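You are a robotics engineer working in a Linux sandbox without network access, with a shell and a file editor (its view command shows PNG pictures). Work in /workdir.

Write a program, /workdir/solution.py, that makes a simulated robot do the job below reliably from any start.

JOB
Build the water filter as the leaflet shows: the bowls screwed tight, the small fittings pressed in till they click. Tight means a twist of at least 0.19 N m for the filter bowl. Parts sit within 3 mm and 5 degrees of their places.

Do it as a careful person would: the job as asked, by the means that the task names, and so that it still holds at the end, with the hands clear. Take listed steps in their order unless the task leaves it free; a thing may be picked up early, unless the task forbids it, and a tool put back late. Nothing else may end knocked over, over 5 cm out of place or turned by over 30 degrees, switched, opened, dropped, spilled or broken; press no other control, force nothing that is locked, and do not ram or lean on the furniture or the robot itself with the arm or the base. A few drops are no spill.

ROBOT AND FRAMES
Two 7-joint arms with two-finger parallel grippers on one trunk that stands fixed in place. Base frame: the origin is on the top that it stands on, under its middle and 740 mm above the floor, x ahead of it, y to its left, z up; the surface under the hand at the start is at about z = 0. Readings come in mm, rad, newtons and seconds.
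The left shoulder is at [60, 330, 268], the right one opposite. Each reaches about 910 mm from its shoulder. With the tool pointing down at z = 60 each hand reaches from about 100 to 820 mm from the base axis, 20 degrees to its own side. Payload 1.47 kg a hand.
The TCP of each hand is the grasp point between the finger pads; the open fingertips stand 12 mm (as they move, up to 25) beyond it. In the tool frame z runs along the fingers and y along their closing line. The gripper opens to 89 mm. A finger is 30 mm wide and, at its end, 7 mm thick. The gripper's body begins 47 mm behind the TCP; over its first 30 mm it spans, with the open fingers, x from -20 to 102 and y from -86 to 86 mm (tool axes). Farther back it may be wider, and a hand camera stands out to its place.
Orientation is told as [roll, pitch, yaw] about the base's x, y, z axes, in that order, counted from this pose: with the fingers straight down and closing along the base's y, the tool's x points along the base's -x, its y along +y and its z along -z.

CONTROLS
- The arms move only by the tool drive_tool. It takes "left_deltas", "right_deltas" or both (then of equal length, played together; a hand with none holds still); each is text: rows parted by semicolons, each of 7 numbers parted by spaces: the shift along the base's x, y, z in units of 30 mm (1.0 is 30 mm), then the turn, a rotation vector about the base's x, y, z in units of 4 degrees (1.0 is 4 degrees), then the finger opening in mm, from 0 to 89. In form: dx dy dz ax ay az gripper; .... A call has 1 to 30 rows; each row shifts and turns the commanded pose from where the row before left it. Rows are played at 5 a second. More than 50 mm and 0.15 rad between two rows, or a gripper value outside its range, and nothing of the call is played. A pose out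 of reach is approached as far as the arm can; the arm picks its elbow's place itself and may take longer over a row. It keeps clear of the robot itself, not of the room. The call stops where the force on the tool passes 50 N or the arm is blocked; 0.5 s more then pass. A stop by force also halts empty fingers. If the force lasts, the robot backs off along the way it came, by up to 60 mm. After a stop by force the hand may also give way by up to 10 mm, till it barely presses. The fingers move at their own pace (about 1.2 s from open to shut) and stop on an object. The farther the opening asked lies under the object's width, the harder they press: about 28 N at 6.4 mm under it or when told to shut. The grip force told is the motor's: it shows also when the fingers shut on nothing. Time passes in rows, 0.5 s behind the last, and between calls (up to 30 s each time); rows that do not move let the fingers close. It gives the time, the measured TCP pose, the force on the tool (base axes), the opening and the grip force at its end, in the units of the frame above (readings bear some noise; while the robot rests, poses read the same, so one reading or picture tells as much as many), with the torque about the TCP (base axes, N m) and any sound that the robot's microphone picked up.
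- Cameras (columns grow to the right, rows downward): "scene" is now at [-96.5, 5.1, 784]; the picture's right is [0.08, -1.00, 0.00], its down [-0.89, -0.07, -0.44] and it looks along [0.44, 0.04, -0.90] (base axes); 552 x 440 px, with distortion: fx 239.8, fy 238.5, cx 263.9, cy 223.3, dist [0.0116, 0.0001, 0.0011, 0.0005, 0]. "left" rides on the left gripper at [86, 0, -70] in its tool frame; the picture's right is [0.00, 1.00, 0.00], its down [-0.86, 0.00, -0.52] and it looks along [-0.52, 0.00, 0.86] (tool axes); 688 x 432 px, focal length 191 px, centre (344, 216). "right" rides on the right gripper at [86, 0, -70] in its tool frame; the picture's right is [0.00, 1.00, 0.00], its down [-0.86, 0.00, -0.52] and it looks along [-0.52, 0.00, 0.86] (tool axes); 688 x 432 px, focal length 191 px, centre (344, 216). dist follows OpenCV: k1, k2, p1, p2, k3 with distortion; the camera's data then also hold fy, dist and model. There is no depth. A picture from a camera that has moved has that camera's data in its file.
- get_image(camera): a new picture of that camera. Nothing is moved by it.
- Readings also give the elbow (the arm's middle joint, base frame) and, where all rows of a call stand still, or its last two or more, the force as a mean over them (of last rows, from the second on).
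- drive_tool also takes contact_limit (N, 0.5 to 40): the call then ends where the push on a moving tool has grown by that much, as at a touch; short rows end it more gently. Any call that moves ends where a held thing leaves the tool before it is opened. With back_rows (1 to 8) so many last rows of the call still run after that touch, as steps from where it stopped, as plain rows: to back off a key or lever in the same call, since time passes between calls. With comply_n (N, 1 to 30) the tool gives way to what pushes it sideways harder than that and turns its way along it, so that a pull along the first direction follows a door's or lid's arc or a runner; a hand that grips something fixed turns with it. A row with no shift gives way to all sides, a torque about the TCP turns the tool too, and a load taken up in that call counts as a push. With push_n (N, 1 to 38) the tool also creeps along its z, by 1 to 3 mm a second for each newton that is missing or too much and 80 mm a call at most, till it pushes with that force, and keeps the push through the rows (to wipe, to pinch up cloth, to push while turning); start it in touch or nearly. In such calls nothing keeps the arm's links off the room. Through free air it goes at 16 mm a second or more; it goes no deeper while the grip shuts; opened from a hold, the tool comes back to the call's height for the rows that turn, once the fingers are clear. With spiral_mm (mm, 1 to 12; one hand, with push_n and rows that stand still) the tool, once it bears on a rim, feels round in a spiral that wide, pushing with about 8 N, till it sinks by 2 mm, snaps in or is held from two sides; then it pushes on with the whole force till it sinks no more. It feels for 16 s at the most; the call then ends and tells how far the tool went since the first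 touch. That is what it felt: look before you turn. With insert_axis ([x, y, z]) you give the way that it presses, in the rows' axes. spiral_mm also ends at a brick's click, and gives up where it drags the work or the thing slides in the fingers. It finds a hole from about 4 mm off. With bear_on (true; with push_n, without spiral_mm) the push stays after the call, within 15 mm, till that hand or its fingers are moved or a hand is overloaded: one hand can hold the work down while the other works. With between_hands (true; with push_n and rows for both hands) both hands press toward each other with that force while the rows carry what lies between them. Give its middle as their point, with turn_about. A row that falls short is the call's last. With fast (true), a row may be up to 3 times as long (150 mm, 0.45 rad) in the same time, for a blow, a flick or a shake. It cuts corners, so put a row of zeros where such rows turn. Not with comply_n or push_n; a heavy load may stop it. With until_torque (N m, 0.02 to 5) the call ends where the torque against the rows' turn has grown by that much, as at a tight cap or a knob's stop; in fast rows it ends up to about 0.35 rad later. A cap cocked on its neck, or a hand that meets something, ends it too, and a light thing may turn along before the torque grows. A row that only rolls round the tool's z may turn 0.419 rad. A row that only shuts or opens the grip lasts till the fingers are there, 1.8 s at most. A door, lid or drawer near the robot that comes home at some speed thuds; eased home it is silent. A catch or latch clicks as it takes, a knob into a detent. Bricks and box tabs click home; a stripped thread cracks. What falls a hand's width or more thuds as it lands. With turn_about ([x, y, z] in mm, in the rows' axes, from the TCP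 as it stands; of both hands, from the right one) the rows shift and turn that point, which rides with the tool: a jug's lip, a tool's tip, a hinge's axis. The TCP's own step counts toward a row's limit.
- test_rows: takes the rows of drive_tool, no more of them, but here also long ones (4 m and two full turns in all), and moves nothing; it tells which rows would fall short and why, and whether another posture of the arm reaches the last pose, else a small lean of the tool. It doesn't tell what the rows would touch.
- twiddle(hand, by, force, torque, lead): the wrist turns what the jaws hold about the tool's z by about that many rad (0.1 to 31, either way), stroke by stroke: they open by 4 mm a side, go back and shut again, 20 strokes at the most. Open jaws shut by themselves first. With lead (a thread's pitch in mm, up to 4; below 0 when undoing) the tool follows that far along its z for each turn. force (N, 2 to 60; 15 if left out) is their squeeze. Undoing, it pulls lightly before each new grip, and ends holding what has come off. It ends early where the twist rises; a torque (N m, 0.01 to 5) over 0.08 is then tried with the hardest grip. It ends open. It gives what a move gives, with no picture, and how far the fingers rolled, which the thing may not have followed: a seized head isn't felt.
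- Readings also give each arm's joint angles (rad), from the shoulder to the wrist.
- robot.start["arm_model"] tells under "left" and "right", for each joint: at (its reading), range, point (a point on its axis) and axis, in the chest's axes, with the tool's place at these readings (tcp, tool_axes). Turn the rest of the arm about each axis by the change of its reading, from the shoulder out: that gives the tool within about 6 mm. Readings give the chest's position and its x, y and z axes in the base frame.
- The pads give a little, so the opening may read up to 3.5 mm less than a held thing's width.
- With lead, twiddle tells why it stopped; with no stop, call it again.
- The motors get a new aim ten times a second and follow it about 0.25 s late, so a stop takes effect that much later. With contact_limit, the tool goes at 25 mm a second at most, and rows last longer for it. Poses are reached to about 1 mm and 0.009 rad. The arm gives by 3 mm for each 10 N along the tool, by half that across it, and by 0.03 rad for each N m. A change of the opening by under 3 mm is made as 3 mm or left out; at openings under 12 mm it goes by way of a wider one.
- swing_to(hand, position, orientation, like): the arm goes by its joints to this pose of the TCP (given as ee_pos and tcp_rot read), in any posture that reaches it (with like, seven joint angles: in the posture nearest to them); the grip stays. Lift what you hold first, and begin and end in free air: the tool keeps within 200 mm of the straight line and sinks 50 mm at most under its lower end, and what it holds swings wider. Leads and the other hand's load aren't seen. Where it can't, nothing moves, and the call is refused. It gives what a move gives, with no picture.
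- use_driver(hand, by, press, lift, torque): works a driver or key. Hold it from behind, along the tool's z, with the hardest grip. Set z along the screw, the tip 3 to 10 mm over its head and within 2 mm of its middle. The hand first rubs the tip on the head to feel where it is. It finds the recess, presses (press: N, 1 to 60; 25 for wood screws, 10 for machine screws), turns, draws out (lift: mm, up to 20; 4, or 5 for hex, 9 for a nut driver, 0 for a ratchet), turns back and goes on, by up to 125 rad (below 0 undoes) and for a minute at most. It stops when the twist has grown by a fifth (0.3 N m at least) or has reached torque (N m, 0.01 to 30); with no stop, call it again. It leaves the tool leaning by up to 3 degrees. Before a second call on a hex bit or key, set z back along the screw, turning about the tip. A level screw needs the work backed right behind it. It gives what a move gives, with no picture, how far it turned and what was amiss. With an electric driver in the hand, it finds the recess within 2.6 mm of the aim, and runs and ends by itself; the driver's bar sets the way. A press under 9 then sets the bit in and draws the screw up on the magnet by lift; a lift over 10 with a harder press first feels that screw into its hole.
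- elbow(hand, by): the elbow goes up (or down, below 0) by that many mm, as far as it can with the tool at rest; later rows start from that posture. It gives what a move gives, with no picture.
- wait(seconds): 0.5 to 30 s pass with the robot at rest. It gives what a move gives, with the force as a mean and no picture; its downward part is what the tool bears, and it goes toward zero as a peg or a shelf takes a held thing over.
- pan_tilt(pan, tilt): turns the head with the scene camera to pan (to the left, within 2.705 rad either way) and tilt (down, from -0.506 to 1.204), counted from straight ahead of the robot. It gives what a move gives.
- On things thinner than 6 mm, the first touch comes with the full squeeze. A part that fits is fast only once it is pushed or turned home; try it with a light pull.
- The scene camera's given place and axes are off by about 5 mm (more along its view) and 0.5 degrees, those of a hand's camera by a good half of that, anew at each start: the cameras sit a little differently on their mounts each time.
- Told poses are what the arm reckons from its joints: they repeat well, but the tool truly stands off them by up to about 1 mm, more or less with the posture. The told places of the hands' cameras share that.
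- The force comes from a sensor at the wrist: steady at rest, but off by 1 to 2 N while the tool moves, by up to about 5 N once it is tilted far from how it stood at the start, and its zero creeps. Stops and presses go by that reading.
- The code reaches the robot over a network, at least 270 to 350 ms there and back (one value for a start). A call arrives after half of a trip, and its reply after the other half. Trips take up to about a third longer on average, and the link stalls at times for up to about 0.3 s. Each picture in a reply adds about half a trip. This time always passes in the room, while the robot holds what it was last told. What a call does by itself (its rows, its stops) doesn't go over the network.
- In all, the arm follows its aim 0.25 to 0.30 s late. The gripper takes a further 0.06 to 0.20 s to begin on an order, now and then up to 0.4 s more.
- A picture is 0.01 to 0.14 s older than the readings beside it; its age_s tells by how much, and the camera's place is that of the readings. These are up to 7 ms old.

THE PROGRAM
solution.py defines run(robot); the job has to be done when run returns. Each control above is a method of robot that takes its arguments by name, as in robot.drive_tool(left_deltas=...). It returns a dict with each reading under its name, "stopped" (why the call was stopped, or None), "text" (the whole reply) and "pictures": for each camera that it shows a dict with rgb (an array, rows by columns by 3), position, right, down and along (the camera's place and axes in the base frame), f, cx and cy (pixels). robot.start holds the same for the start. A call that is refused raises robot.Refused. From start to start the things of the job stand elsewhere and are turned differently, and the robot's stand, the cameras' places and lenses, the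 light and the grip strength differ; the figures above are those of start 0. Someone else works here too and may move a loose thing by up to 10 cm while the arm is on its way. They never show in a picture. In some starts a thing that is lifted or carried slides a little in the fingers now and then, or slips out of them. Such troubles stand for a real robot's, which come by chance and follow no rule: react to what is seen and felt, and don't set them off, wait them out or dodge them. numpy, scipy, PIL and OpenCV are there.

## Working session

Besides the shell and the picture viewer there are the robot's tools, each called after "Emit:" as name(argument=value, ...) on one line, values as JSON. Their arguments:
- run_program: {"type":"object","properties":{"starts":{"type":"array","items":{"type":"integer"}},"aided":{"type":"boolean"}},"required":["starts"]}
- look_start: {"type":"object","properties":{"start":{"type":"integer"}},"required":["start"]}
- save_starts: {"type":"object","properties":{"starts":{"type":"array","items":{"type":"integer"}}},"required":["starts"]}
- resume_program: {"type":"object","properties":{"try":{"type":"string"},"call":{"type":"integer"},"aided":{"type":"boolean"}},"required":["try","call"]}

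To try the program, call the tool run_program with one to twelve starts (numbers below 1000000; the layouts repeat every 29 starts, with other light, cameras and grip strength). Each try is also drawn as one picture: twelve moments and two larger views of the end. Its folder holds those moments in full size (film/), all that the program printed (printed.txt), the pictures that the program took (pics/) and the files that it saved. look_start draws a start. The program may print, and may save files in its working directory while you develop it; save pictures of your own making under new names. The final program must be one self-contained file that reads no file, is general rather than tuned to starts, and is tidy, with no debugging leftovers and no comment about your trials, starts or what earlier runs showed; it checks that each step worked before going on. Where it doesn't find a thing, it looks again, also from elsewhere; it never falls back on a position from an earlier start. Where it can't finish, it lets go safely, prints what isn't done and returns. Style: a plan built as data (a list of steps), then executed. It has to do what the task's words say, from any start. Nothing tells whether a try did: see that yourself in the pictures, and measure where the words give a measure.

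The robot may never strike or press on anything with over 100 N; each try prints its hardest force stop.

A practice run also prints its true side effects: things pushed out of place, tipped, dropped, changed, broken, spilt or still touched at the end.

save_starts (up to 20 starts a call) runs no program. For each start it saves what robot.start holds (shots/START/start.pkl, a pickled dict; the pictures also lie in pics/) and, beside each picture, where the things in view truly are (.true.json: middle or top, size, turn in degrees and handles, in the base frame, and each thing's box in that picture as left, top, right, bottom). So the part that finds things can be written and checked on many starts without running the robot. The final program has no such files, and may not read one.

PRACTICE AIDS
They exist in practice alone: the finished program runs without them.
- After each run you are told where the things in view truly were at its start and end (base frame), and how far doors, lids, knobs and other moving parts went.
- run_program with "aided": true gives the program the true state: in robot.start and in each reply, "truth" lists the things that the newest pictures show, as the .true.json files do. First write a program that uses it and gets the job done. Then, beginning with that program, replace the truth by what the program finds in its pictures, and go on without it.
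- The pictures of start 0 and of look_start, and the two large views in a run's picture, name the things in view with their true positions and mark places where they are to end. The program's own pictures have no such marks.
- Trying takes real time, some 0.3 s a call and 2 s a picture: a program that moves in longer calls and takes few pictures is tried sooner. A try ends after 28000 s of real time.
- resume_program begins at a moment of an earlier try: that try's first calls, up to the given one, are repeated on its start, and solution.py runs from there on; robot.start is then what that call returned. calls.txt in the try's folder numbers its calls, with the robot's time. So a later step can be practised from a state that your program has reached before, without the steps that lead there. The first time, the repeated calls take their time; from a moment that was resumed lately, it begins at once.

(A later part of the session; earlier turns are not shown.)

```bash
cd /workdir; cat src/c_parts.py src/d_vision.py
```

```text
# ---------------------------------------------------------------------------------------------------- the things

UPRIGHT, UPSIDE_DOWN = np.eye(3), rot(np.pi * X)
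ON_SIDE, ON_OTHER_SIDE = rot(np.pi / 2 * X), rot(-np.pi / 2 * X)


def cartridge_shape(colour):
    return post(0, 72.2, 17.4, colour)


def spout_shape():
    course = [(0, 0, 38)] + [(26 * (np.cos(a) - 1), 0, 103 + 26 * np.sin(a)) for a in np.linspace(0, np.pi, 7)]
    return joined([rod(a, b, 4.7, CHROME) for a, b in pairwise(course)]
                  + [post(0.5, 14, 4.3, CHROME), post(14, 35, 9.7, CHROME), post(35, 38, 7.2, CHROME)])


BOWL_SHAPE = (post(80.3, 95, 27.9, BLUE) + post(95, 97.2, 25.8, BLUE) + post(0, 14, 28, BLUE, bore=25.8)
              + post(14, 80.3, 27, GLASS, bore=25.8))
STOPPER_SHAPE = post(13.9, 31, 9, RED) + post(31, 31.8, 7.9, RED) + post(1, 13.9, 4.35, RED)
ELBOW_SHAPE = joined([post(13.9, 37.4, 7.7, BLUE), post(37.4, 39.6, 5.3, BLUE), rod((0, 0, 30.2), (-23.8, 0, 30.2), 7.7, BLUE),
                      rod((-23.8, 0, 30.2), (-27.6, 0, 30.2), 6.6, WHITE), post(0.7, 13.9, 4.1, WHITE)])
KNOB_SHAPE = post(0, 18.3, 12.7, GREEN)

SEATS = {WHITE: (0, 88), BLACK: (0, 3), ORANGE: (0, -82)}
RED_SOCKET, BLUE_SOCKET, SPOUT_SOCKET, KNOB_SHAFT = (-22, 142), (22, 142), (22, -140), (-22, -140)
BASE_FEATURES = joined(
    [post(32, 32.3, 14.7, RED, at=RED_SOCKET), post(32, 32.3, 14.7, BLUE, at=BLUE_SOCKET),
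     post(32, 35, 10.5, at=KNOB_SHAFT), post(35, 50, 3, at=KNOB_SHAFT)]
    + [post(32, 48.4, 10.1, WHITE, at=place) for place in (RED_SOCKET, BLUE_SOCKET, SPOUT_SOCKET)]
    + [post(32, 44.1, 22.2, WHITE, at=place) + post(44.1, 44.5, 21.3, colour, at=place) + post(44, 60, 7.2, WHITE, at=place)
       for colour, place in SEATS.items()])
BASE_SHAPE = BASE_FEATURES + slab(47.9, 164.9, (0, 31.7), 17, STEEL)
BASE_BULK = BASE_FEATURES + block((-48, 48), (-165, 165), (0, 32))
BASE_MARKS = BASE_FEATURES[np.isin(BASE_FEATURES.colours, (RED, BLUE, BLACK, ORANGE))]

HOLDERS = ((-60, 286), (60, 275.5), (95, -85))
HOLDER_POSTS = joined(post(8, 24, 10, BEIGE, at=place) for place in HOLDERS)
BOARD_SHAPE = slab(129.8, 329.5, (0, 8), 16, BEIGE) + HOLDER_POSTS
BOARD_BULK = block((-130, 130), (-330, 330), (-8, 8))
LEAFLET_SHAPE = block((0, 1), (-210, 210), (0, 297), WHITE).at(pose(4 * Z, rot(30 * DEG * Y)))
LEAFLET_BULK = LEAFLET_SHAPE + block((130, 195), (-210, 210), (0, 260))
WALL = block((400, 500), (-900, 900), (0, 900))
TABLE = block((-300, 900), (-900, 900), (-100, 0), GREY)


# Groups (colour, points, weight) of points that show a colour, or do not; the search goes by the anchor.
Pattern = namedtuple("Pattern", "groups anchor")
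LEAFLET_PATTERN = Pattern([(WHITE, np.array([(x, y, 5) for x in (7, 13, 19) for y in range(-200, 201, 25)]), 1.0),
                           (WHITE, np.linspace((-7, -200, 3), (-7, 200, 3), 21), -1.0),
                           (WHITE, np.array([(8, -219, 5), (8, 219, 5)]), -0.15)], np.array([7, 0, 5]))


def pattern_of(shape):
    groups, colours = [], [colour for colour in dict.fromkeys(shape.colours) if colour not in (GLASS, UNKNOWN)]
    for colour in colours:
        own = shape[shape.colours == colour]
        spacing = np.sqrt((own.halves[:, 0] * own.halves[:, 1:].sum(1)).sum() / 5)
        outer = own.grown(8).skin(1.5 * spacing)
        groups += [(colour, own.grown(-2).skin(spacing), 1 / len(colours)),
                   (colour, outer[own.distance(outer) > 6], -0.7 / len(colours))]
    return Pattern(groups, shape.frames[0, :3, 3])


def yawed(turn, count, span=2 * np.pi):
    """A turn swung about the vertical to evenly spaced headings."""
    return rot((np.arange(count) - count // 2)[:, None] * span / count * Z) @ turn


# Where the pads may press: a line through the part, the way the jaws close, the width there, how far the part
# reaches beside the line, how much of the line the pads must cover, how unwelcome the hold is, and the side from
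# which the part would hide its own foot from the camera.
Hold = namedtuple("Hold", "start end closing width depth needed toll blind", defaults=[0.0, np.zeros(3)])


@dataclass(eq=False)
class Kind:
    """A sort of part: its shape, the ways in which it can rest on a flat top, and where it can be held."""
    shape: Solids
    rests: np.ndarray
    holds: list
    fits_holder: bool = False
    reversible: bool = False
    sure: float = 0.75

    def __post_init__(self):
        self.skin, self.pattern = self.shape.skin(3.0), pattern_of(self.shape)
        self.centre = np.average(self.shape.frames[:, :3, 3], 0, self.shape.halves.prod(1))
        self.body, self.middle = clustered(self.shape.skin(9.0)), (self.skin.max(0) + self.skin.min(0)) / 2
        self.round = np.abs(self.shape.frames[:, :2, 3]).max() < 1
        self.marks = self.skin[::len(self.skin) // 60]
        self.leans = SLANTED if self.round else np.concatenate([SLANTED @ roll for roll in yawed(UPRIGHT, 8)])

    def lowest(self, turn):
        """How far the lowest point lies above the origin when the part is turned so."""
        frames, halves = self.shape.frames, self.shape.halves
        upright = np.abs(frames[:, :3, 2] @ turn[2])
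        return (frames[:, :3, 3] @ turn[2] - halves[:, 2] * upright - halves[:, 0] * np.sqrt(np.maximum(1 - upright ** 2, 0))).min()

    def apart(self, a, b):
        """How far the part's points lie from each other in two poses, at the most."""
        points = self.skin * (0, 0, 1) if self.round else self.skin
        return np.linalg.norm(apply(a, points) - apply(b, points), axis=1).max()

    def resting(self, turn, spot):
        """The pose in which the part, turned so, rests with its middle over a spot."""
        return pose(spot - (*(turn[:2] @ self.middle), self.lowest(turn)), turn)

    def alike(self, frame):
        """The poses in which the part fills the same space."""
        if not self.round:
            return frame[None]
        turn = axes_along(frame[:3, 2], cross(Z, frame[:3, 2]) if abs(frame[2, 2]) < 0.9 else X)
        ends = [np.eye(4)] + [turned(np.eye(4), np.pi * Y, self.middle)] * self.reversible
        return np.concatenate([pose(frame[:3, 3], turn) @ end @ pose(turn=yawed(UPRIGHT, 24)) for end in ends])


ROLLED, FLAT = yawed(ON_SIDE, 24), np.concatenate([yawed(ON_SIDE, 24), yawed(ON_OTHER_SIDE, 24)])
SLANTED = np.concatenate([yawed(rot(slant * DEG * X), 16) for slant in (25, 50, 75, 105, 130, 155)])
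CARTRIDGES = {colour: Kind(cartridge_shape(colour), np.concatenate([[UPRIGHT], ROLLED[:12]]),
                           [Hold(2 * Z, 70 * Z, X, 35.0, 17.4, 19), Hold((16, 0, 36), (-16, 0, 36), Z, 72.5, 17.4, 19, 1.0)],
                           reversible=True) for colour in SEATS}
BOWL = Kind(BOWL_SHAPE, np.concatenate([[UPRIGHT, UPSIDE_DOWN], yawed(ON_SIDE, 36)]), [Hold(2 * Z, 95 * Z, X, 56.0, 24, 22)])
STOPPER = Kind(STOPPER_SHAPE, np.concatenate([[UPSIDE_DOWN], ROLLED]), [Hold(14 * Z, 31.5 * Z, X, 18.5, 9.3, 9), Hold(1 * Z, 13 * Z, X, 9.0, 9.3, 7, 0.8),
                                                                      Hold((4, 0, 16.4), (-4, 0, 16.4), Z, 31.0, 9.3, 7, 0.8)], fits_holder=True)
ELBOW = Kind(ELBOW_SHAPE, FLAT, [Hold((-10, 0, 24), (-10, 0, 36.5), X, 35.5, 7.8, 8), Hold((-3, 0, 22), (-3, 0, 37), Y, 15.5, 12, 12),
                                 Hold((-4, 0, 20), (4, 0, 20), Z, 39.0, 7.8, 7, 0.4), Hold((0, 0, 14), (0, 0, 21), X, 15.5, 7.8, 4, 0.6),
                                 Hold((-23, 0, 30.2), (-10, 0, 30.2), Z, 15.5, 7.8, 8, 0.6)], fits_holder=True)
KNOB = Kind(KNOB_SHAPE, np.concatenate([[UPRIGHT, UPSIDE_DOWN], ROLLED[::2]]), [Hold(1 * Z, 18 * Z, X, 25.5, 12.8, 9)])
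SPOUT = Kind(spout_shape(), np.concatenate([yawed(ON_SIDE, 48), yawed(ON_OTHER_SIDE, 48)]),
             [Hold(40 * Z, 75 * Z, X, 9.5, 6.5, 7), Hold(65 * Z, 98 * Z, X, 9.5, 6.5, 7, 0.4),
              Hold((-5, 0, 93), (-5, 0, 121), Y, 9.5, 15, 22, 0.8, blind=-X)], fits_holder=True, sure=0.5)
# ---------------------------------------------------------------------------------------------------- pictures

# How plain colours look against the table: mean and spread of log brightness, red over green and green over blue.
SHADES = [
    (GREY, (-0.05, -0.002, -0.002), (0.22, 0.014, 0.019)), (BEIGE, (-0.03, 0.065, 0.125), (0.26, 0.018, 0.032)),
    (STEEL, (0.12, -0.018, -0.026), (0.20, 0.013, 0.017)), (WHITE, (0.38, 0.006, 0.005), (0.17, 0.016, 0.021)),
    (WHITE, (-0.15, 0.020, 0.030), (0.30, 0.014, 0.020)), (BLACK, (-1.15, 0.015, -0.008), (0.36, 0.026, 0.036)),
    (BLUE, (-0.40, -0.20, -0.23), (0.33, 0.080, 0.060)), (BLUE, (-0.65, -0.07, -0.12), (0.25, 0.045, 0.050)),
    (RED, (-0.55, 0.46, 0.04), (0.32, 0.100, 0.060)), (GREEN, (-0.55, -0.27, 0.22), (0.34, 0.090, 0.065)),
    (ORANGE, (-0.30, 0.26, 0.38), (0.35, 0.045, 0.085))]
Fit = namedtuple("Fit", "pose match seen")
Edges = namedtuple("Edges", "points normals pixels found")


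def likeness(rgb):
    """How likely pixels, scaled so that the table is 1, show each plain colour; the colour is the first axis."""
    r, g, b = np.moveaxis(rgb + np.float32(0.06), -1, 0)
    features = np.log((r + g + b) / 3.18), (r - g) / (r + g), (g - b) / (g + b)
    odds = np.zeros((CHROME, *r.shape), np.float32)
    for colour, means, spreads in SHADES:
        off = 1 + sum(((feature - mean) / spread) ** 2 for feature, mean, spread in zip(features, means, spreads)) / 7
        odds[colour] += 1 / (off * off) ** 2 / off / float(np.prod(spreads))
    return odds / odds.sum(0)


def firmness(shifts, turns, axes=np.eye(3)):
    """How firmly a guessed pose is held, from its likely errors along and about the axes."""
    both = np.kron(np.eye(2), axes)
    return both @ np.diag(1 / np.r_[np.broadcast_to(shifts, 3), np.broadcast_to(turns, 3)] ** 2) @ both.T


class View:
    """A hand camera's picture, with the robot's own parts that may show in it."""

    def __init__(self, picture, frame, robot):
        self.picture = picture
        self.rgb, self.f, self.centre = picture["rgb"], picture["f"], np.array([picture["cx"], picture["cy"]]) - 0.5
        self.frame, self.robot = frame, robot
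        self.size = np.array(self.rgb.shape[1::-1])
        sample = cv2.blur(self.rgb[:self.size[1] * 2 // 3], (5, 5))[::4, ::4].reshape(-1, 3).astype(np.float32) + 1
        sample = sample[sample.mean(1) > 0.6 * np.median(sample)]
        tint = np.abs(np.log(sample[:, 0] / sample[:, 2]) - 0.1) + np.abs(np.log(sample[:, 0] / sample[:, 1]) - 0.04)
        self.table = np.median(sample[tint <= max(np.quantile(tint, 0.25), 0.2)], 0)
        self._maps = None

    eye = property(lambda self: self.frame[:3, 3])

    def project(self, points):
        local = (points - self.eye) @ self.frame[:3, :3]
        return self.centre + self.f * local[..., :2] / np.maximum(local[..., 2:], 1), local[..., 2]

    def rays(self, pixels):
        return (pixels - self.centre) / self.f @ self.frame[:3, :2].T + self.frame[:3, 2]

    def shows(self, points, margin=3):
        pixels, depth = self.project(points)
        return (depth > 15) & (pixels > margin).all(-1) & (pixels < self.size - 1 - margin).all(-1)

    def sample(self, pixels):
        x, y = np.moveaxis(pixels.astype(np.float32), -1, 0)
        return cv2.remap(self.rgb, x, y, cv2.INTER_LINEAR, borderMode=cv2.BORDER_REPLICATE) / self.table

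    def map_of(self, colour):
        """The likeness of every pixel to a colour; chrome shows as a crowd of edges."""
        if self._maps is None:
            smooth = cv2.GaussianBlur(self.rgb / self.table, (0, 0), 0.8)
            shade = np.log(smooth + np.float32(0.1))
            busy = sum(np.abs(cv2.Sobel(shade, -1, *order)) for order in ((1, 0), (0, 1))).mean(2)
            busy = np.clip(cv2.GaussianBlur(busy, (0, 0), 2) * 1.6 - 0.25, 0, 1)
            self._maps = (255 * np.concatenate([likeness(smooth), busy[None]])).astype(np.uint8)
        return self._maps[colour] / np.float32(255)

    def cover(self, solids, margin=2):
        """Which pixels the solids cover."""
        mask = np.zeros(self.size[::-1], np.uint8)
        for k in range(len(solids)):
            pixels, depth = self.project(solids[k:k + 1].skin(max(solids.halves[k].max() / 4, solids.halves[k].min() / 2)))
            if (depth > 5).sum() > 2:
                cv2.fillConvexPoly(mask, cv2.convexHull(np.clip(pixels[depth > 5], -9000, 9000).round().astype(np.int32)), 1)
        return cv2.dilate(mask, np.ones((2 * margin + 1,) * 2, np.uint8)) > 0

    def edges(self, own, scene, reach):
        """Follows the visible outline of the solids and finds the picture's edge within reach pixels of each point."""
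        distance = max(np.linalg.norm(own.frames[:, :3, 3] - self.eye, axis=1).min(), 60)
        points, ways = own.outline(self.eye, 2.5 * distance / self.f)
        inside = self.shows(points, 4)
        if inside.sum() < 5:
            return None
        points, ways = points[inside], ways[inside]
        pixels, depth = self.project(points)
        normals = unit(self.project(points + 0.1 * ways)[0] - pixels)[:, ::-1] * (-1, 1)
        all_ = own + scene[scene.colours != GLASS] + self.robot
        hits, numbers = all_.cast(self.eye, self.rays(np.concatenate([pixels - 1.2 * normals, pixels + 1.2 * normals, pixels])))
        numbers = numbers.reshape(3, -1)[:2]
        colours = np.where(numbers < 0, UNKNOWN, all_.colours[numbers])
        is_own = (numbers >= 0) & (numbers < len(own)) & (colours != UNKNOWN)
        by_finger = (numbers >= len(all_) - len(self.robot)) & (colours == BLACK)
        keep = (hits[-len(depth):] > depth - 1.5) & (colours[0] != colours[1]) & is_own.any(0) & ~by_finger.any(0)
        if keep.sum() < 5:
            return None
        points, pixels, normals, colours = points[keep], pixels[keep], normals[keep], colours[:, keep]
        offsets, found = self._search(pixels, normals, colours, reach)
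        return Edges(points, normals, pixels + offsets[:, None] * normals, found)

    def _search(self, pixels, normals, colours, reach):
        """Where along each normal the first colour gives way to the second, and whether it does."""
        steps, lines = np.arange(-reach - 2.5, reach + 3), np.arange(len(pixels))
        rgb = self.sample(pixels[:, None] + steps[:, None] * normals[:, None])
        like = np.concatenate([likeness(rgb), np.zeros((2, *rgb.shape[:2]), np.float32)])
        lead = like[colours[0], lines] - like[colours[1], lines]
        count = 2 * reach + 1
        contrast = sum(weight * lead[:, k:k + count] for k, weight in enumerate((0.25, 0.4, 0.35, -0.35, -0.4, -0.25)))
        shade = np.log(rgb + 0.1)
        change = sum(weight * shade[:, k + 1:k + 1 + count] for k, weight in enumerate((0.5, 0.5, -0.5, -0.5)))
        steepness = np.linalg.norm(change, axis=2)
        shiny = (colours == CHROME).any(0)[:, None]
        sharpness = steepness / (steepness + 0.3)
        response = np.where(shiny, 1.2 * sharpness, 0.5 * np.clip(contrast / 0.2, 0, 1) * sharpness + np.minimum(contrast, 1))
        best = (response - 0.2 * (np.arange(-reach, reach + 1) / reach) ** 2).argmax(1)
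        slopes = (rgb[:, :-1] - rgb[:, 1:])[lines[:, None], best[:, None] + np.arange(5)]
        slopes = np.maximum(np.einsum("nkc,nc->nk", slopes, unit(change[lines, best])), 0)
        slopes = np.maximum(slopes - 0.2 * slopes.max(1, keepdims=True), 0) + 1e-6
        return best - reach + slopes @ np.arange(-2, 3) / slopes.sum(1), response[lines, best] > 0.35

    def misfit(self, edges, points):
        """How many pixels the found edges lie from the points, and how that changes as the points move."""
        pixels, depth = self.project(points)
        slant = ((pixels - self.centre) * edges.normals).sum(1) / self.f
        rates = np.column_stack([edges.normals, -slant]) @ self.frame[:3, :3].T * (self.f / np.maximum(depth, 1))[:, None]
        return ((edges.pixels - pixels) * edges.normals).sum(1), rates


def fit(shape, guess, views, scene, firm, reaches=(8, 4, 2), pivot=None):
    """Moves a shape from a guessed pose till its outline lies on the edges in the views."""
    shape = shape[shape.colours != GLASS]
    pivot = shape.frames[:, :3, 3].mean(0) if pivot is None else pivot
    place, traced = guess, []
    for reach in reaches:
        traced = [(view, view.edges(shape.at(place), scene, reach)) for view in views]
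        traced = [(view, edges, apply(inverse(place), edges.points)) for view, edges in traced if edges]
        for scale in (0.6 * reach, 0.35 * reach, 0.25 * reach):
            middle = apply(place, [pivot])[0]
            away = np.r_[middle - apply(guess, [pivot])[0], rotvec(place[:3, :3] @ guess[:3, :3].T)]
            gram, pull = firm.copy(), -firm @ away
            for view, edges, local in traced:
                points = apply(place, local)
                errors, rates = view.misfit(edges, points)
                rates = np.hstack([rates, cross(points - middle, rates)])
                weights = edges.found / (1 + (errors / scale) ** 2) * min(1, 30 / len(errors)) / max(scale, 0.7) ** 2
                gram, pull = gram + rates.T * weights @ rates, pull + rates.T @ (weights * errors)
            step = np.linalg.solve(gram, pull)
            place = shifted(turned(place, step[3:], middle), step[:3])
    hits = [edges.found & (np.abs(view.misfit(edges, apply(place, local))[0]) < 1.2) for view, edges, local in traced]
    seen = sum(map(len, hits))
    return Fit(place, sum(map(np.sum, hits)) / (seen + 3), seen)


def mount_from(views):
    """The camera's true place on the tool, from views of the open fingers given in the tool frame."""
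    tips = fit(OPEN_TIPS, np.eye(4), views, Solids(), firmness(3.0, 0.003), (9, 5, 2, 2), CAMERA_MOUNT[:3, 3])
    return inverse(tips.pose) @ CAMERA_MOUNT if tips.match > 0.5 else CAMERA_MOUNT


def best_views(views, point, count=4):
    """The nearest views in which the robot does not hide the point."""
    views = [view for view in views if view.shows(point, 8) and view.robot.cast(view.eye, (point - view.eye)[None])[0][0] > 1]
    return sorted(views, key=lambda view: np.linalg.norm(view.eye - point))[:count]


class Evidence:
    """How much each cell of the space over the table looks like a colour, over several views."""

    CORNER, CELL, COUNT = np.array([-60.0, -720.0, 0.0]), np.array([3.0, 3.0, 4.0]), np.array([260, 480, 48])

    def __init__(self, views):
        self.views, self.open = views, []
        for view in views:
            grid = np.stack(np.meshgrid(*map(np.arange, view.size)), -1)
            self.open.append((view.rays(grid)[..., 2] < -0.2) & ~view.cover(view.robot, 3))

    def explain(self, solids):
        """Leaves aside the pixels of things that are known."""
        self.open = [mask & ~view.cover(solids) for view, mask in zip(self.views, self.open)]

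    def grid(self, colour, levels):
        """The evidence (x, y, level), from 0 to 255."""
        out = np.zeros(self.COUNT, np.uint8)
        pairs = [np.dstack([view.map_of(colour) * mask * 255, mask * 255]).astype(np.uint8) for view, mask in zip(self.views, self.open)]
        for level in levels:
            total = np.zeros((*self.COUNT[:2], 2), np.uint16)
            for view, pair in zip(self.views, pairs):
                lens = np.array([[view.f, 0, view.centre[0]], [0, view.f, view.centre[1]], [0, 0, 1]]) @ view.frame[:3, :3].T
                plane = np.column_stack([self.CELL * Y, self.CELL * X, self.CORNER + level * self.CELL * Z - view.eye])
                total += cv2.warpPerspective(pair, lens @ plane, self.COUNT[1::-1].tolist(), flags=cv2.INTER_LINEAR | cv2.WARP_INVERSE_MAP)
            out[..., level] = total[..., 0] * np.float32(255) / (total[..., 1] + np.float32(90))
        return out

    def guesses(self, pattern, turns, lifts, floors, extra=(), count=5):
        """The poses in which a pattern agrees best with the evidence.

        It is tried in each turn, its origin that lift over the floors (x, y) that are not NaN, and in the extra poses.
        """
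        points = np.vstack([group[1] for group in pattern.groups])
        tops = [(points @ turn[2]).max() + lift + np.nanmax(floors) for turn, lift in zip(turns, lifts)]
        top = max(tops + [apply(one, points)[:, 2].max() for one in extra])
        levels = range(min(int(top / self.CELL[2]) + 2, self.COUNT[2]))
        grids = {colour: self.grid(colour, levels) for colour in {group[0] for group in pattern.groups}}
        found, main = [], grids[pattern.groups[0][0]]
        peak = main.max(2) * np.isfinite(floors)
        x, y = np.nonzero((peak >= min(0.3 * 255, 0.6 * peak.max())) & np.isfinite(floors))
        for turn, lift in zip(turns, lifts):
            rise = floors[x, y] + lift + turn[2] @ pattern.anchor
            cells = np.column_stack([x, y, np.clip(np.round(rise / self.CELL[2]), 0, self.COUNT[2] - 1)]).astype(int)
            level = main[tuple(cells.T)]
            likely = np.argsort(level)[-15000:]
            likely = likely[level[likely] >= 0.3 * level.max()]
            for height in np.unique(rise[likely]):
                some = cells[likely[rise[likely] == height]]
                values = self._scores(pattern, grids, some, turn)
                for k in np.argsort(-values)[:60:5]:
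                    place = np.r_[self.CORNER[:2] + some[k, :2] * self.CELL[:2], height]
                    found.append((values[k], place - turn @ pattern.anchor, turn))
        picked, ends = [], np.array([pattern.anchor, points.mean(0), np.zeros(3)])
        apart = min(0.22 * np.ptp(points, axis=0).max(), 30)
        for value, place, turn in sorted(found, key=lambda entry: -entry[0]):
            if len(picked) == count or value < 0.03:
                break
            if all(np.linalg.norm(place + ends @ turn.T - apply(other, ends), axis=1).max() > apart for other in picked):
                picked.append(pose(place, turn))
        cells = [np.round((apply(one, [pattern.anchor]) - self.CORNER) / self.CELL).astype(int) for one in extra]
        values = np.array([self._scores(pattern, grids, cell, one[:3, :3])[0] for cell, one in zip(cells, extra)])
        return [extra[k] for k in np.argsort(-values)[:4] if values[k] > 0.03] + picked

    def _scores(self, pattern, grids, cells, turn):
        total, strides = 0, np.array([self.COUNT[1] * self.COUNT[2], self.COUNT[2], 1])
        for colour, points, weight in pattern.groups:
            steps = np.round((points - pattern.anchor) @ turn.T / self.CELL).astype(int)
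            steps[:, 2] = np.clip(steps[:, 2], -cells[:, 2].min(), self.COUNT[2] - 1 - cells[:, 2].max())
            total = total + weight * grids[colour].take((cells @ strides)[:, None] + steps @ strides, mode="clip").mean(1)
        return total / 255
```

```bash
cd /workdir; cat src/h_work.py src/i_job.py
```

```text
# ---------------------------------------------------------------------------------------------------- the work

# Hand positions (x, y to the hand's own side, heading in degrees) for each round of looking over the table.
VIEWPOINTS = (((250, 390, -90), (235, 130, 0), (345, 130, 180), (345, 380, 180)),
              ((330, 470, -45), (340, 250, 60), (260, 20, -90), (400, 200, -120)),
              ((200, 560, -90), (420, 480, 90), (330, 60, 90), (240, 200, 180)))
UNSEEN = block((-300, 900), (-900, 900), (-50, 180)) + block((520, 900), (-900, 900), (0, 290)) + block((650, 900), (-900, 900), (0, 900))
THREAD_LEAD, THREAD_LENGTH, FEWEST_TURNS = 2.8, 8.0, 4 * np.pi

# How a part goes home: how far above its place it must come in, how far above it the rim is, and whether it clicks.
Fitting = namedtuple("Fitting", "entry rim clicks")
ON_A_TOP, IN_A_HOLDER = Fitting(0, 0, False), Fitting(14.5, 14.5, False)
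ON_A_PEG, ON_A_THREAD = Fitting(16, 16, False), Fitting(78, 4, False)
IN_A_SOCKET, ON_A_SHAFT = Fitting(14.4, 14.4, True), Fitting(12, 12, True)


class Fitter:
    """Looks, picks parts up and mounts them."""

    def __init__(self, robot, parts):
        self.body, self.bench = Body(robot), Bench(parts)
        self.in_doubt = True

    def take_turn(self, hand, obstacles):
        """Gets the other arm out of this hand's way."""
        self.body.other(hand).park(obstacles)
        self.body.active = hand
        if hand.opening < OPEN:
            hand.grip(OPEN)

    def survey(self):
        """Looks over the table, from further places too, till everything is found."""
        bench, views = self.bench, []
        for viewpoints in VIEWPOINTS:
            for hand in sorted(self.body.hands, key=lambda hand: hand is not self.body.active):
                views = views[-11:] + self._tour(hand, viewpoints)
            evidence = Evidence(views)
            bench.find_fixtures(evidence)
            if bench.board is not None:
                bench.find_parts(evidence)
            note("survey", views=views)
            del evidence
            for part in bench.loose():
                if part.pose is not None and not part.certain:
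                    self.inspect(part)
            if bench.leaflet is not None and all(part.pose is not None for part in bench.parts):
                break
        if bench.board is None:
            raise Trouble("the base and its board were not found")
        self.in_doubt = False

    def _tour(self, hand, viewpoints):
        known, views = UNSEEN if self.bench.board is None else self.bench.obstacles(), []
        self.take_turn(hand, known)
        if hand.arm.clearance(hand.joints[None], UNSEEN, True) < 10:
            hand.park(known)
        for x, y, heading in viewpoints:
            with suppress(Trouble):
                hand.go_to([pose((x, hand.side * y, 250), tool_turn(yaw=hand.side * heading * DEG))], UNSEEN + known + hand.surroundings())
                views.append(hand.look())
        if views and hand.mount is None:
            hand.calibrate(views)
        return views

    def handier(self, point):
        """The hand that is better placed to work over a point, with the other arm out of its way."""
        hand = min(self.body.hands, key=lambda hand: hand.arm.awkwardness(point + 360 * Z) + 0.15 * (hand is not self.body.active))
        self.take_turn(hand, self.bench.obstacles())
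        return hand

    def look_at(self, hand, part, views):
        """The views and, if the hand can get there, one more that shows a part from near by and from another side."""
        other, points = self.body.other(hand), apply(part.pose, part.kind.marks)
        obstacles = self.bench.obstacles() + hand.surroundings() + other.arm.solids(other.joints).grown(15)
        tools = viewpoints(points, self.bench.solids(part.pose) + hand.in_sight(), [view.eye for view in views])
        tools = tools[(hand_clearance(tools, obstacles) > 25) & np.isfinite(hand.arm.awkwardness(tools[:, :3, 3] - 270 * tools[:, :3, 2]))]
        for first in range(0, min(len(tools), 42), 6):
            with suppress(Trouble):
                hand.go_to(tools[first:first + 6], obstacles)
                return views + [hand.look()]
        return views

    def inspect(self, part):
        """Finds a part's pose anew from three sides near by."""
        hand, views = self.handier(part.pose[:3, 3]), []
        for _ in range(3):
            views = self.look_at(hand, part, views)
        before = part.pose  # DEV
        if len(views) > 1:
            self.bench.find_closely(part, Evidence(views))
        note("inspect", part=part, views=views, before=before)

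    def recheck(self, part, view):
        """Corrects a part's pose by a view from near by, and gives the change."""
        bench, before = self.bench, part.pose
        for reaches in ((4, 2), (12, 6, 3, 2)):
            found = bench.refit(part, before, [view], firmness((8, 8, 0.7), (0.04, 0.04, 0.2)), reaches)
            if found.match > part.kind.sure + 0.05:
                break
        note("recheck", part=part, found=found, before=before, view=view)
        if found.seen >= 15:
            part.pose = bench.settle(part, found, [view])
            if found.match < 0.6 * part.kind.sure or part.kind.apart(part.pose, before) > 14:
                part.pose = None
                raise Trouble(f"the {part.name} is not where it was")
        return part.pose @ inverse(before)

    def check_round(self, part, view):
        """Makes sure that the loose parts near this one have not been moved."""
        for other in self.bench.loose():
            if other is not part and other.pose is not None and not other.missed and np.linalg.norm((other.pose - part.pose)[:3, 3]) < 220:
                found = self.bench.refit(other, other.pose, [view], firmness((3, 3, 1), (0.03, 0.03, 0.05)), (5, 2))
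                note("round", part=other, found=found, before=other.pose)
                if found.seen > 40 and found.match < 0.4 * other.kind.sure:
                    other.missed = True
                    raise Trouble(f"the {other.name} is not where it was")

    def roomiest(self, part, place, tool, width):
        """The widest opening with which the hand can come to the tool's pose at a part in that place, or None."""
        before = stand_off(tool, part.kind.shape.at(place), width)
        poses = through([shifted(before, 30 * Z), before, tool], step=10)
        for play, needed in ((16, 3.0), (12, 2.0), (9, 0.8), (7, 0.0), (4, -0.5)):
            aside, below = (self.bench.obstacles(part, 0.0, flat).clearance(poses, hand_body(width, width + play), 4.0).min() for flat in (False, True))
            if aside > needed and below > -1.5 and self.body.guards.clearance(poses, hand_body(width, width + play), 4.0).min() > 2 * needed - 5:
                return min(width + play, OPEN)
        return None

    def reach_for(self, part, move):
        """Sets the open fingers round the part, looking twice on the way; gives the part's pose as the move means it."""
        hand, bench, kind = move.hand, self.bench, part.kind
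        self.take_turn(hand, bench.obstacles())
        hand.swing(move.posture, bench.obstacles() + hand.surroundings())
        view = hand.look()
        start = self.recheck(part, view) @ move.start
        self.check_round(part, view)
        if (opening := self.roomiest(part, start, start @ move.grasp, move.width)) is None:
            raise Trouble(f"no room for the fingers at the {part.name}")
        hand.grip(opening if move.width else 0)
        before = stand_off(start @ move.grasp, kind.shape.at(start), move.width)
        rise = min(max(apply(start, kind.skin)[:, 2].max() - before[2, 3] + 35, 30), (move.hover - before)[2, 3])
        hand.travel(at_height(before, move.hover[2, 3]), shifted(before, rise * Z), step=12)
        change = self.recheck(part, hand.look())
        start, before = change @ start, change @ before
        hand.travel(shifted(before, rise * Z))
        if hand.creep(before, start @ move.grasp, limit=5.0, step=3.5):
            if np.linalg.norm((hand.tool - start @ move.grasp)[:3, 3]) > 3.5:
                raise Trouble(f"the fingers met something on their way to the {part.name}")
            hand.travel(shifted(hand.tool, 1.5 * Z))
        return start

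    def pick_up(self, part, move, start):
        """Grips the part and draws it a little way up; gives its pose in the tool frame."""
        hand, meant = move.hand, inverse(move.grasp)
        held = shifted(meant, (inverse(hand.tool) @ start - meant)[:3, 3] * (1, 0, 1))
        hand.grip(0)
        note("grip", part=part, hand=hand, move=move, pick=start @ move.grasp)
        if not hand.loaded or abs(hand.gap - move.width) > 4.5:
            raise Trouble(f"the {part.name} is not well in the fingers")
        if hand.creep(shifted(hand.tool, 16 * (start[:3, 2] if self.bench.in_holder(start) else Z)), limit=12.0, step=4.0):
            raise Trouble(f"the {part.name} does not come up")
        return held

    def in_hand(self, hand, part, held, views, pivots=()):
        """Fits a held part near its believed pose in the tool frame, and as if it had swung so far between the pads."""
        tool, kind, rated = hand.tool, part.kind, []
        part.pose, grip = tool @ held, apply(tool, [(0, 0, fingertip(hand.gap) - 10)])[0]
        for pivot, slack, reaches in [(0, 1, (6, 3, 2))] + [(pivot, 4, (14, 7, 3, 2)) for pivot in pivots]:
            firm = firmness((2.5 * slack, 0.7, 1.2 * slack), (0.004, 0.03 * slack, 0.004), tool[:3, :3])
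            guess = turned(part.pose, pivot * tool[:3, 1], grip)
            for shape, toll in ((kind.shape, 0.0), (kind.shape.painted(CHROME), 0.08)):
                found = fit(shape, guess, views, self.bench.solids(part.pose), firm, reaches, apply(inverse(guess), [grip])[0])
                rated.append((found.match - toll - 0.01 * slack - 0.08 * abs(pivot), found))
        best = max(rated, key=lambda entry: entry[0])[1]
        note("in_hand", part=part, fits=[rated[0][1], best], held=held, tool=tool, view=views[-1], views=views)
        return best

    def sight(self, goal, view):
        """The goal as the view shows it, by the features of the base or the board round it."""
        bench = self.bench
        shape, known = (BOARD_SHAPE, bench.board) if bench.in_holder(goal) else (BASE_SHAPE, bench.base)
        found = fit(shape, known, [view], bench.solids(known), firmness((3, 3, 0.7), (0.002, 0.002, 0.01)), (12, 6, 3, 2),
                    (inverse(known) @ goal)[:3, 3])
        note("sight", found=found, known=known, goal=goal, view=view, shape=shape)
        if found.match < 0.3 and found.seen > 60:
            raise Trouble("the base or the board is not where it was")
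        return found.pose @ inverse(known) @ goal

    def line_up(self, part, move, held, entry, wary):
        """Brings the held part over its goal by sight; gives the tool's pose with the part home, and the part's in it.

        Where the part may have moved in the fingers, the other hand looks at it too.
        """
        hand, kind, place, helped = move.hand, part.kind, None, False
        for _ in range(5):
            view = hand.look()
            found = self.in_hand(hand, part, held, [view])
            plain = found.match > kind.sure - 0.03 and kind.apart(found.pose, part.pose) < 4.5
            if not helped and (wary or not plain):
                helper, helped = self.body.other(hand), True
                found = self.in_hand(hand, part, held, self.look_at(helper, part, [view]), np.arange(-45, 46, 15) * DEG)
                helper.park(self.bench.obstacles())
                if found.match < 0.55 * kind.sure:
                    raise Trouble(f"the {part.name} cannot be made out in the fingers")
                plain, held = True, inverse(hand.tool) @ found.pose
            seen = inverse(hand.tool) @ found.pose if plain else held
            part.pose = hand.tool @ seen
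            goal = self.sight(move.goal, view) if entry else move.goal
            before, place = place, goal @ inverse(seen)
            if -place[2, 2] < np.cos(MOST_LEAN + 8 * DEG) or self.roomiest(part, goal, place, move.width) is None:
                raise Trouble(f"the {part.name} sits in the fingers so that they would not fit in")
            over = shifted(place, (entry + 9) * Z)
            hand.travel(at_height(over, max(hand.tool[2, 3], over[2, 3])), over, step=15)
            if before is not None and np.linalg.norm((place - before)[:3, 3]) < 2.5:
                return place, seen
        raise Trouble(f"the {part.name} does not keep still in the fingers")

    def insert(self, hand, place, fitting):
        """Lowers the part till it bears, feeling for the hole if it meets the rim, and presses it in if it clicks."""
        def height():
            return hand.tool[2, 3] - place[2, 3]

        self.body.sounds.clear()
        if fitting.entry > fitting.rim:
            hand.creep(shifted(place, (fitting.rim + 6) * Z), limit=5.0, step=5.0)
        bears = hand.creep(shifted(place, -(12 if fitting.rim else 25) * Z), limit=9.0 if fitting.rim else 4.0)
        note("down", hand=hand, place=place)
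        if not bears or not fitting.rim:
            return bool(bears)
        if height() > max(fitting.rim - 7, 3):
            hand.drive([hand.tool], push_n=9, spiral_mm=4, insert_axis=[0, 0, -1])
            note("spiral", hand=hand, place=place)
        if height() < -5 or np.linalg.norm((hand.tool - place)[:2, 3]) > 10:
            return False
        if not fitting.clicks:
            return height() < max(fitting.rim - 7, 3)
        for limit in (25.0, 36.0):
            if "snap" not in self.body.sounds and height() < fitting.rim - 5:
                hand.creep(shifted(hand.tool, -(height() + 0.5 * limit + 4) * Z), limit=limit, step=1.5)
                note("press", hand=hand, place=place)
        return self.body.sounds[-1:] == ["snap"]

    def let_go(self, part, hand, width):
        hand.grip(self.roomiest(part, part.pose, hand.tool, width) or width + 4)
        self.withdraw(hand, stand_off(hand.tool, part.kind.shape.at(part.pose), width))

    def withdraw(self, hand, by_way_of):
        """Takes an empty hand to a pose near by and from there straight up into free air."""
        hand.creep(by_way_of, shifted(by_way_of, 20 * Z), limit=10.0, step=5.0)
        hand.travel(*clear_above(by_way_of, self.bench.obstacles(), hand.surroundings()))

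    def put_back(self, part, move, start):
        """Takes the held part back along its way and sets it down where it was."""
        hand, pick = move.hand, start @ move.grasp
        if np.linalg.norm((hand.tool - pick)[:3, 3]) > 20:
            nearest = np.abs(move.across - at_height(hand.tool, move.across[0, 2, 3])).sum((1, 2)).argmin()
            hand.creep(shifted(hand.tool, 15 * Z), limit=12.0, step=4.0)
            hand.travel(at_height(hand.tool, move.across[0, 2, 3]), *move.across[nearest::-1], at_height(pick, move.across[0, 2, 3]))
            hand.creep(shifted(pick, 20 * Z), step=5.0)
        hand.creep(shifted(pick, -5 * Z))
        part.pose = start
        self.let_go(part, hand, move.width)

    def carry_out(self, part, move, fitting):
        """Takes a part to the move's goal; where it will not go in there, it is put back."""
        hand, start, blamed = move.hand, move.start, move.start
        try:
            start = self.reach_for(part, move)
            held = self.pick_up(part, move, start)
            part.clicked, part.screwed, part.doubted = False, 0.0, []
            hand.travel(*move.across)
            blamed = move.goal
            for attempt in range(3):
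                place, held = self.line_up(part, move, held, fitting.entry, attempt > 0)
                if self.insert(hand, place, fitting):
                    break
                hand.creep(at_height(hand.tool, place[2, 3] + fitting.entry + 25), limit=20.0, step=4.0)
            else:
                part.doubted.append(start)
                raise Trouble(f"the {part.name} does not go in")
        except Trouble:
            hand.failures.append(blamed @ move.grasp)
            if hand.loaded:
                part.pose = None
                self.put_back(part, move, start)
            raise
        drift = (hand.tool - place)[:3, 3] * (1, 1, 0)
        if fitting.clicks and np.linalg.norm(drift) > 3.5:
            self.bench.put_base(shifted(self.bench.base, drift))
        part.pose = (shifted(place, drift) if fitting.clicks else hand.tool) @ held
        self.let_go(part, hand, move.width)
        part.clicked = fitting.clicks and self.body.sounds[-1] == "snap"

    def push_aside(self, part, move):
        """Pushes a part with the shut fingers; where it ends up has to be seen."""
        hand = move.hand
        hand.failures.append(move.start @ move.grasp)
        way = (move.goal - self.reach_for(part, move))[:3, 3] * (1, 1, 0)
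        hand.creep(shifted(hand.tool, way), limit=8.0, step=4.0)
        self.withdraw(hand, shifted(hand.tool, -5 * unit(way)))
        part.pose, self.in_doubt = None, True

    def confirm(self, part, seat, fitting):
        """Makes sure that a part that has just been let go is in its seat, and notes where the base now stands."""
        bench, view = self.bench, self.body.active.look()
        part.pose = bench.base @ seat
        base = fit(BASE_SHAPE, bench.base, [view], bench.solids(bench.base), firmness((3, 3, 0.05), (0.0005, 0.0005, 0.006)), (10, 5, 2), seat[:3, 3])
        note("sight", found=base, known=bench.base, goal=part.pose)
        if base.match > 0.45 and base.seen > 80:
            bench.put_base(base.pose)
            part.pose = bench.base @ seat
        found = bench.refit(part, part.pose, [view], firmness((1.5, 1.5, 2), (0.01, 0.01, 0.1)), (6, 4, 2))
        note("confirm", part=part, found=found, before=part.pose, view=view)
        if (fitting.clicks and not part.clicked) or (found.seen >= 25 and found.match < 0.55 * part.kind.sure):
            part.pose = None
            raise Trouble(f"the {part.name} has not stayed in its place")

    def screw_tight(self, part):
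        """Turns a bowl down its thread, stroke by stroke, till it is tight; where it jams early, it is turned back once."""
        hand, width = self.over_the_top(part), BOWL.holds[0].width
        firm = tight = eased = False
        for _ in range(14):
            hand.grip(width + 13)
            hand.drive(self.stroke(hand, part, 0.28))
            self.body.call("wait", seconds=0.5)
            idle, twist = hand.force, hand.moment[2]
            hand.grip(0)
            if abs(hand.gap - width) > 4.5:
                raise Trouble("the bowl is not between the fingers")
            hand.drive([shifted(hand.tool, 0.3 * (hand.force - idle) * (1, 1, 0))])
            first = hand.joints[6]
            if not firm:
                firm = "torque" in hand.drive(self.stroke(hand, part, -0.14), until_torque=0.08)
            while firm and len(rows := self.stroke(hand, part, -0.012)[:30]) > 10:
                if stop := hand.drive(rows, until_torque=max(0.4 - abs(hand.moment[2] - twist), 0.05)):
                    tight = "torque" in stop
                    break
                firm = abs(hand.moment[2] - twist) > 0.08
            part.screwed += abs(hand.joints[6] - first)
            note("stroke", hand=hand, turn=part.screwed, firm=firm)
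            if tight and part.screwed < FEWEST_TURNS and not eased:
                first, firm, tight, eased = hand.joints[6], False, False, True
                hand.drive(self.stroke(hand, part, 0.14))
                part.screwed -= abs(hand.joints[6] - first)
            if tight:
                break
        hand.grip(width + 13)
        self.withdraw(hand, hand.tool)
        if not tight or part.screwed < FEWEST_TURNS:
            raise Trouble("the bowl does not screw home")

    def stroke(self, hand, part, step):
        """The poses by which the hand can roll about the vertical in such steps; going clockwise it follows the thread."""
        angles = np.arange(1, min(6.2 / abs(step), 60))[:, None] * step
        poses = pose(hand.tool[:3, 3] + np.minimum(angles, 0) * THREAD_LEAD / (2 * np.pi) * Z, rot(angles * Z) @ hand.tool[:3, :3])
        passed = hand.arm.follow(hand.joints[None], poses)[0][0]
        obstacles = self.bench.obstacles(part) + hand.surroundings()
        free = (hand.arm.room(passed) > min(0.15, hand.arm.room(hand.joints) - 0.002)) & (hand.arm.clearance(passed, obstacles) > 8)
        free &= obstacles.clearance(poses[:len(passed)], hand_body(56.0, 69.0), 2.0) > 1
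        return poses[:np.argmin(np.r_[free, False])]

    def over_the_top(self, part):
        """Sets the open fingers of the handier hand round the top of a bowl, and gives that hand."""
        bench, grasp = self.bench, pose((0, 0, 79 + fingertip(56.0)), TOOL_DOWN)
        hand = self.handier(part.pose[:3, 3])
        hand.go_to(shifted(BOWL.alike(part.pose)[::3] @ grasp, 80 * Z), bench.obstacles() + hand.surroundings())
        view = hand.look()
        found = bench.refit(part, part.pose, [view], firmness((3, 3, 3), (0.03, 0.03, 0.01)), (8, 4, 2))
        note("top", part=part, found=found, before=part.pose, view=view)
        top = pose(apply(found.pose, [grasp[:3, 3]])[0], axes_along(-Z, hand.tool[:3, 0]))
        hand.opening = 72.0
        hand.travel(shifted(top, 35 * Z), step=8)
        if hand.creep(top, limit=5.0, step=4.0):
            raise Trouble("the fingers met something above the bowl")
        return hand

    def recover(self):
        """Frees the working hand after trouble; what is known is in doubt till the table has been looked over."""
        self.in_doubt, hand, obstacles = True, self.body.active, self.bench.obstacles()
        with suppress(Trouble):
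            if hand.holding:
                hand.grip(hand.gap + 10)
            if hand.tool[2, 3] < 200:
                back = shifted(hand.tool, -35 * hand.tool[:3, 2])
                free = obstacles.clearance(back[None], hand_body(hand.opening, hand.opening), 1.0) > 0
                self.withdraw(hand, back if free else hand.tool)

    def stand_clear(self):
        for hand in sorted(self.body.hands, key=lambda hand: hand is not self.body.active):
            with suppress(Trouble):
                self.take_turn(hand, self.bench.obstacles())
                hand.park(self.bench.obstacles())


# ---------------------------------------------------------------------------------------------------- the job

# The leaflet's steps; those that share a stage may be taken in any order. Places are in the frame of the filter's base.
Step = namedtuple("Step", "name kind place fitting")
PLAN = [
    [Step("black cartridge", CARTRIDGES[BLACK], (*SEATS[BLACK], 44), ON_A_PEG),
     Step("white cartridge", CARTRIDGES[WHITE], (*SEATS[WHITE], 44), ON_A_PEG),
     Step("orange cartridge", CARTRIDGES[ORANGE], (*SEATS[ORANGE], 44), ON_A_PEG)],
    [Step("middle bowl", BOWL, (*SEATS[BLACK], 40), ON_A_THREAD)],
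    [Step("left bowl", BOWL, (*SEATS[WHITE], 40), ON_A_THREAD)],
    [Step("right bowl", BOWL, (*SEATS[ORANGE], 40), ON_A_THREAD)],
    [Step("flush stopper", STOPPER, (*RED_SOCKET, 34), IN_A_SOCKET)],
    [Step("inlet elbow", ELBOW, (*BLUE_SOCKET, 34), IN_A_SOCKET)],
    [Step("flow knob", KNOB, (*KNOB_SHAFT, 38), ON_A_SHAFT)],
    [Step("spout", SPOUT, (*SPOUT_SOCKET, 34), IN_A_SOCKET)]]
SEARCH_ORDER = (BOWL, CARTRIDGES[ORANGE], KNOB, STOPPER, ELBOW, CARTRIDGES[BLACK], CARTRIDGES[WHITE], SPOUT)
TURNS_PER_STEP = 20


def still_open(bench, steps):
    return [step for step in steps if not any(part.kind is step.kind and part.seat is not None
                                              and np.allclose(part.seat[:2, 3], step.place[:2]) for part in bench.parts)]


def next_move(fitter, choices):
    """The move that brings one of the choices (step, part, seat) nearer, if need be by setting a part aside."""
    body, bench = fitter.body, fitter.bench
    for margin, (step, part, seat) in product((1.0, 0.0), choices):
        if move := Planner(body, bench, part, margin).towards(seat):
            return step, part, move
    step, part, seat = choices[0]
    others = [other for other in bench.loose() if other is not part and other.pose is not None]
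    at_seat, at_part = ([other for other in others if other.kind.shape.at(other.pose).distance(point, 100.0) < 70]
                        for point in (seat[:3, 3], apply(part.pose, [part.kind.middle])[0]))
    for other in at_seat + [part] + at_part:
        planner = Planner(body, bench, other, 0.0)
        if move := planner.aside() or planner.nudge():
            return step, other, move
    raise Trouble(f"no way to take the {part.name} was found")


def advance(fitter, steps):
    """Makes one move for one of the steps."""
    bench = fitter.bench
    for part in bench.loose():
        if part.kind is steps[0].kind is SPOUT and part.pose is not None:
            fitter.inspect(part)
    choices = [(step, part, bench.base @ pose(step.place)) for step in steps
               for part in bench.loose() if part.kind is step.kind and part.pose is not None]
    if not choices:
        raise Trouble(f"the {steps[0].name} was not found")
    choices.sort(key=lambda choice: (steps.index(choice[0]), np.linalg.norm((choice[1].pose - choice[2])[:3, 3])))
    step, part, seat = choices[0]
    if not part.stands_at(seat) or step.fitting.clicks != part.clicked:
        step, part, move = next_move(fitter, choices)
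        final = np.linalg.norm(move.goal[:3, 3] - apply(bench.base, [step.place])) < 1
        note("move", part=part, move=move, final=final)
        if not move.width:
            return fitter.push_aside(part, move)
        fitter.carry_out(part, move, step.fitting if final else IN_A_HOLDER if bench.in_holder(move.goal) else ON_A_TOP)
        if not final:
            fitter.recheck(part, move.hand.look())
            return
        fitter.confirm(part, pose(step.place), step.fitting)
    if step.kind is BOWL:
        fitter.screw_tight(part)
    part.seat = pose(step.place - THREAD_LENGTH * (step.kind is BOWL) * Z)
    bench.put_base(bench.base)


def work_through(fitter, plan):
    """Works at the first stage with open steps till all are done or the turns for a stage are used up."""
    turns = [TURNS_PER_STEP * len(stage) for stage in plan]
    while open_stages := [k for k, stage in enumerate(plan) if still_open(fitter.bench, stage)]:
        stage = open_stages[0]
        if turns[stage] == 0:
            return
        turns[stage] -= 1
        try:
            note("state", fitter=fitter)
            if fitter.in_doubt:
                fitter.survey()
            else:
                advance(fitter, still_open(fitter.bench, plan[stage]))
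        except Trouble as trouble:
            print(f"Trying again: {trouble}.")
            note("trouble", text=str(trouble))
            fitter.recover()


def run(robot):
    steps = [step for stage in PLAN for step in stage]
    parts = [Part("bowl" if step.kind is BOWL else step.name, step.kind) for step in steps]
    fitter = Fitter(robot, sorted(parts, key=lambda part: SEARCH_ORDER.index(part.kind)))
    note("begin", fitter=fitter)
    work_through(fitter, PLAN)
    fitter.stand_clear()
    missing = [step.name for step in still_open(fitter.bench, steps)]
    print(f"Not done: {', '.join(missing)}." if missing else "The filter is built.")
    note("end", fitter=fitter)
```

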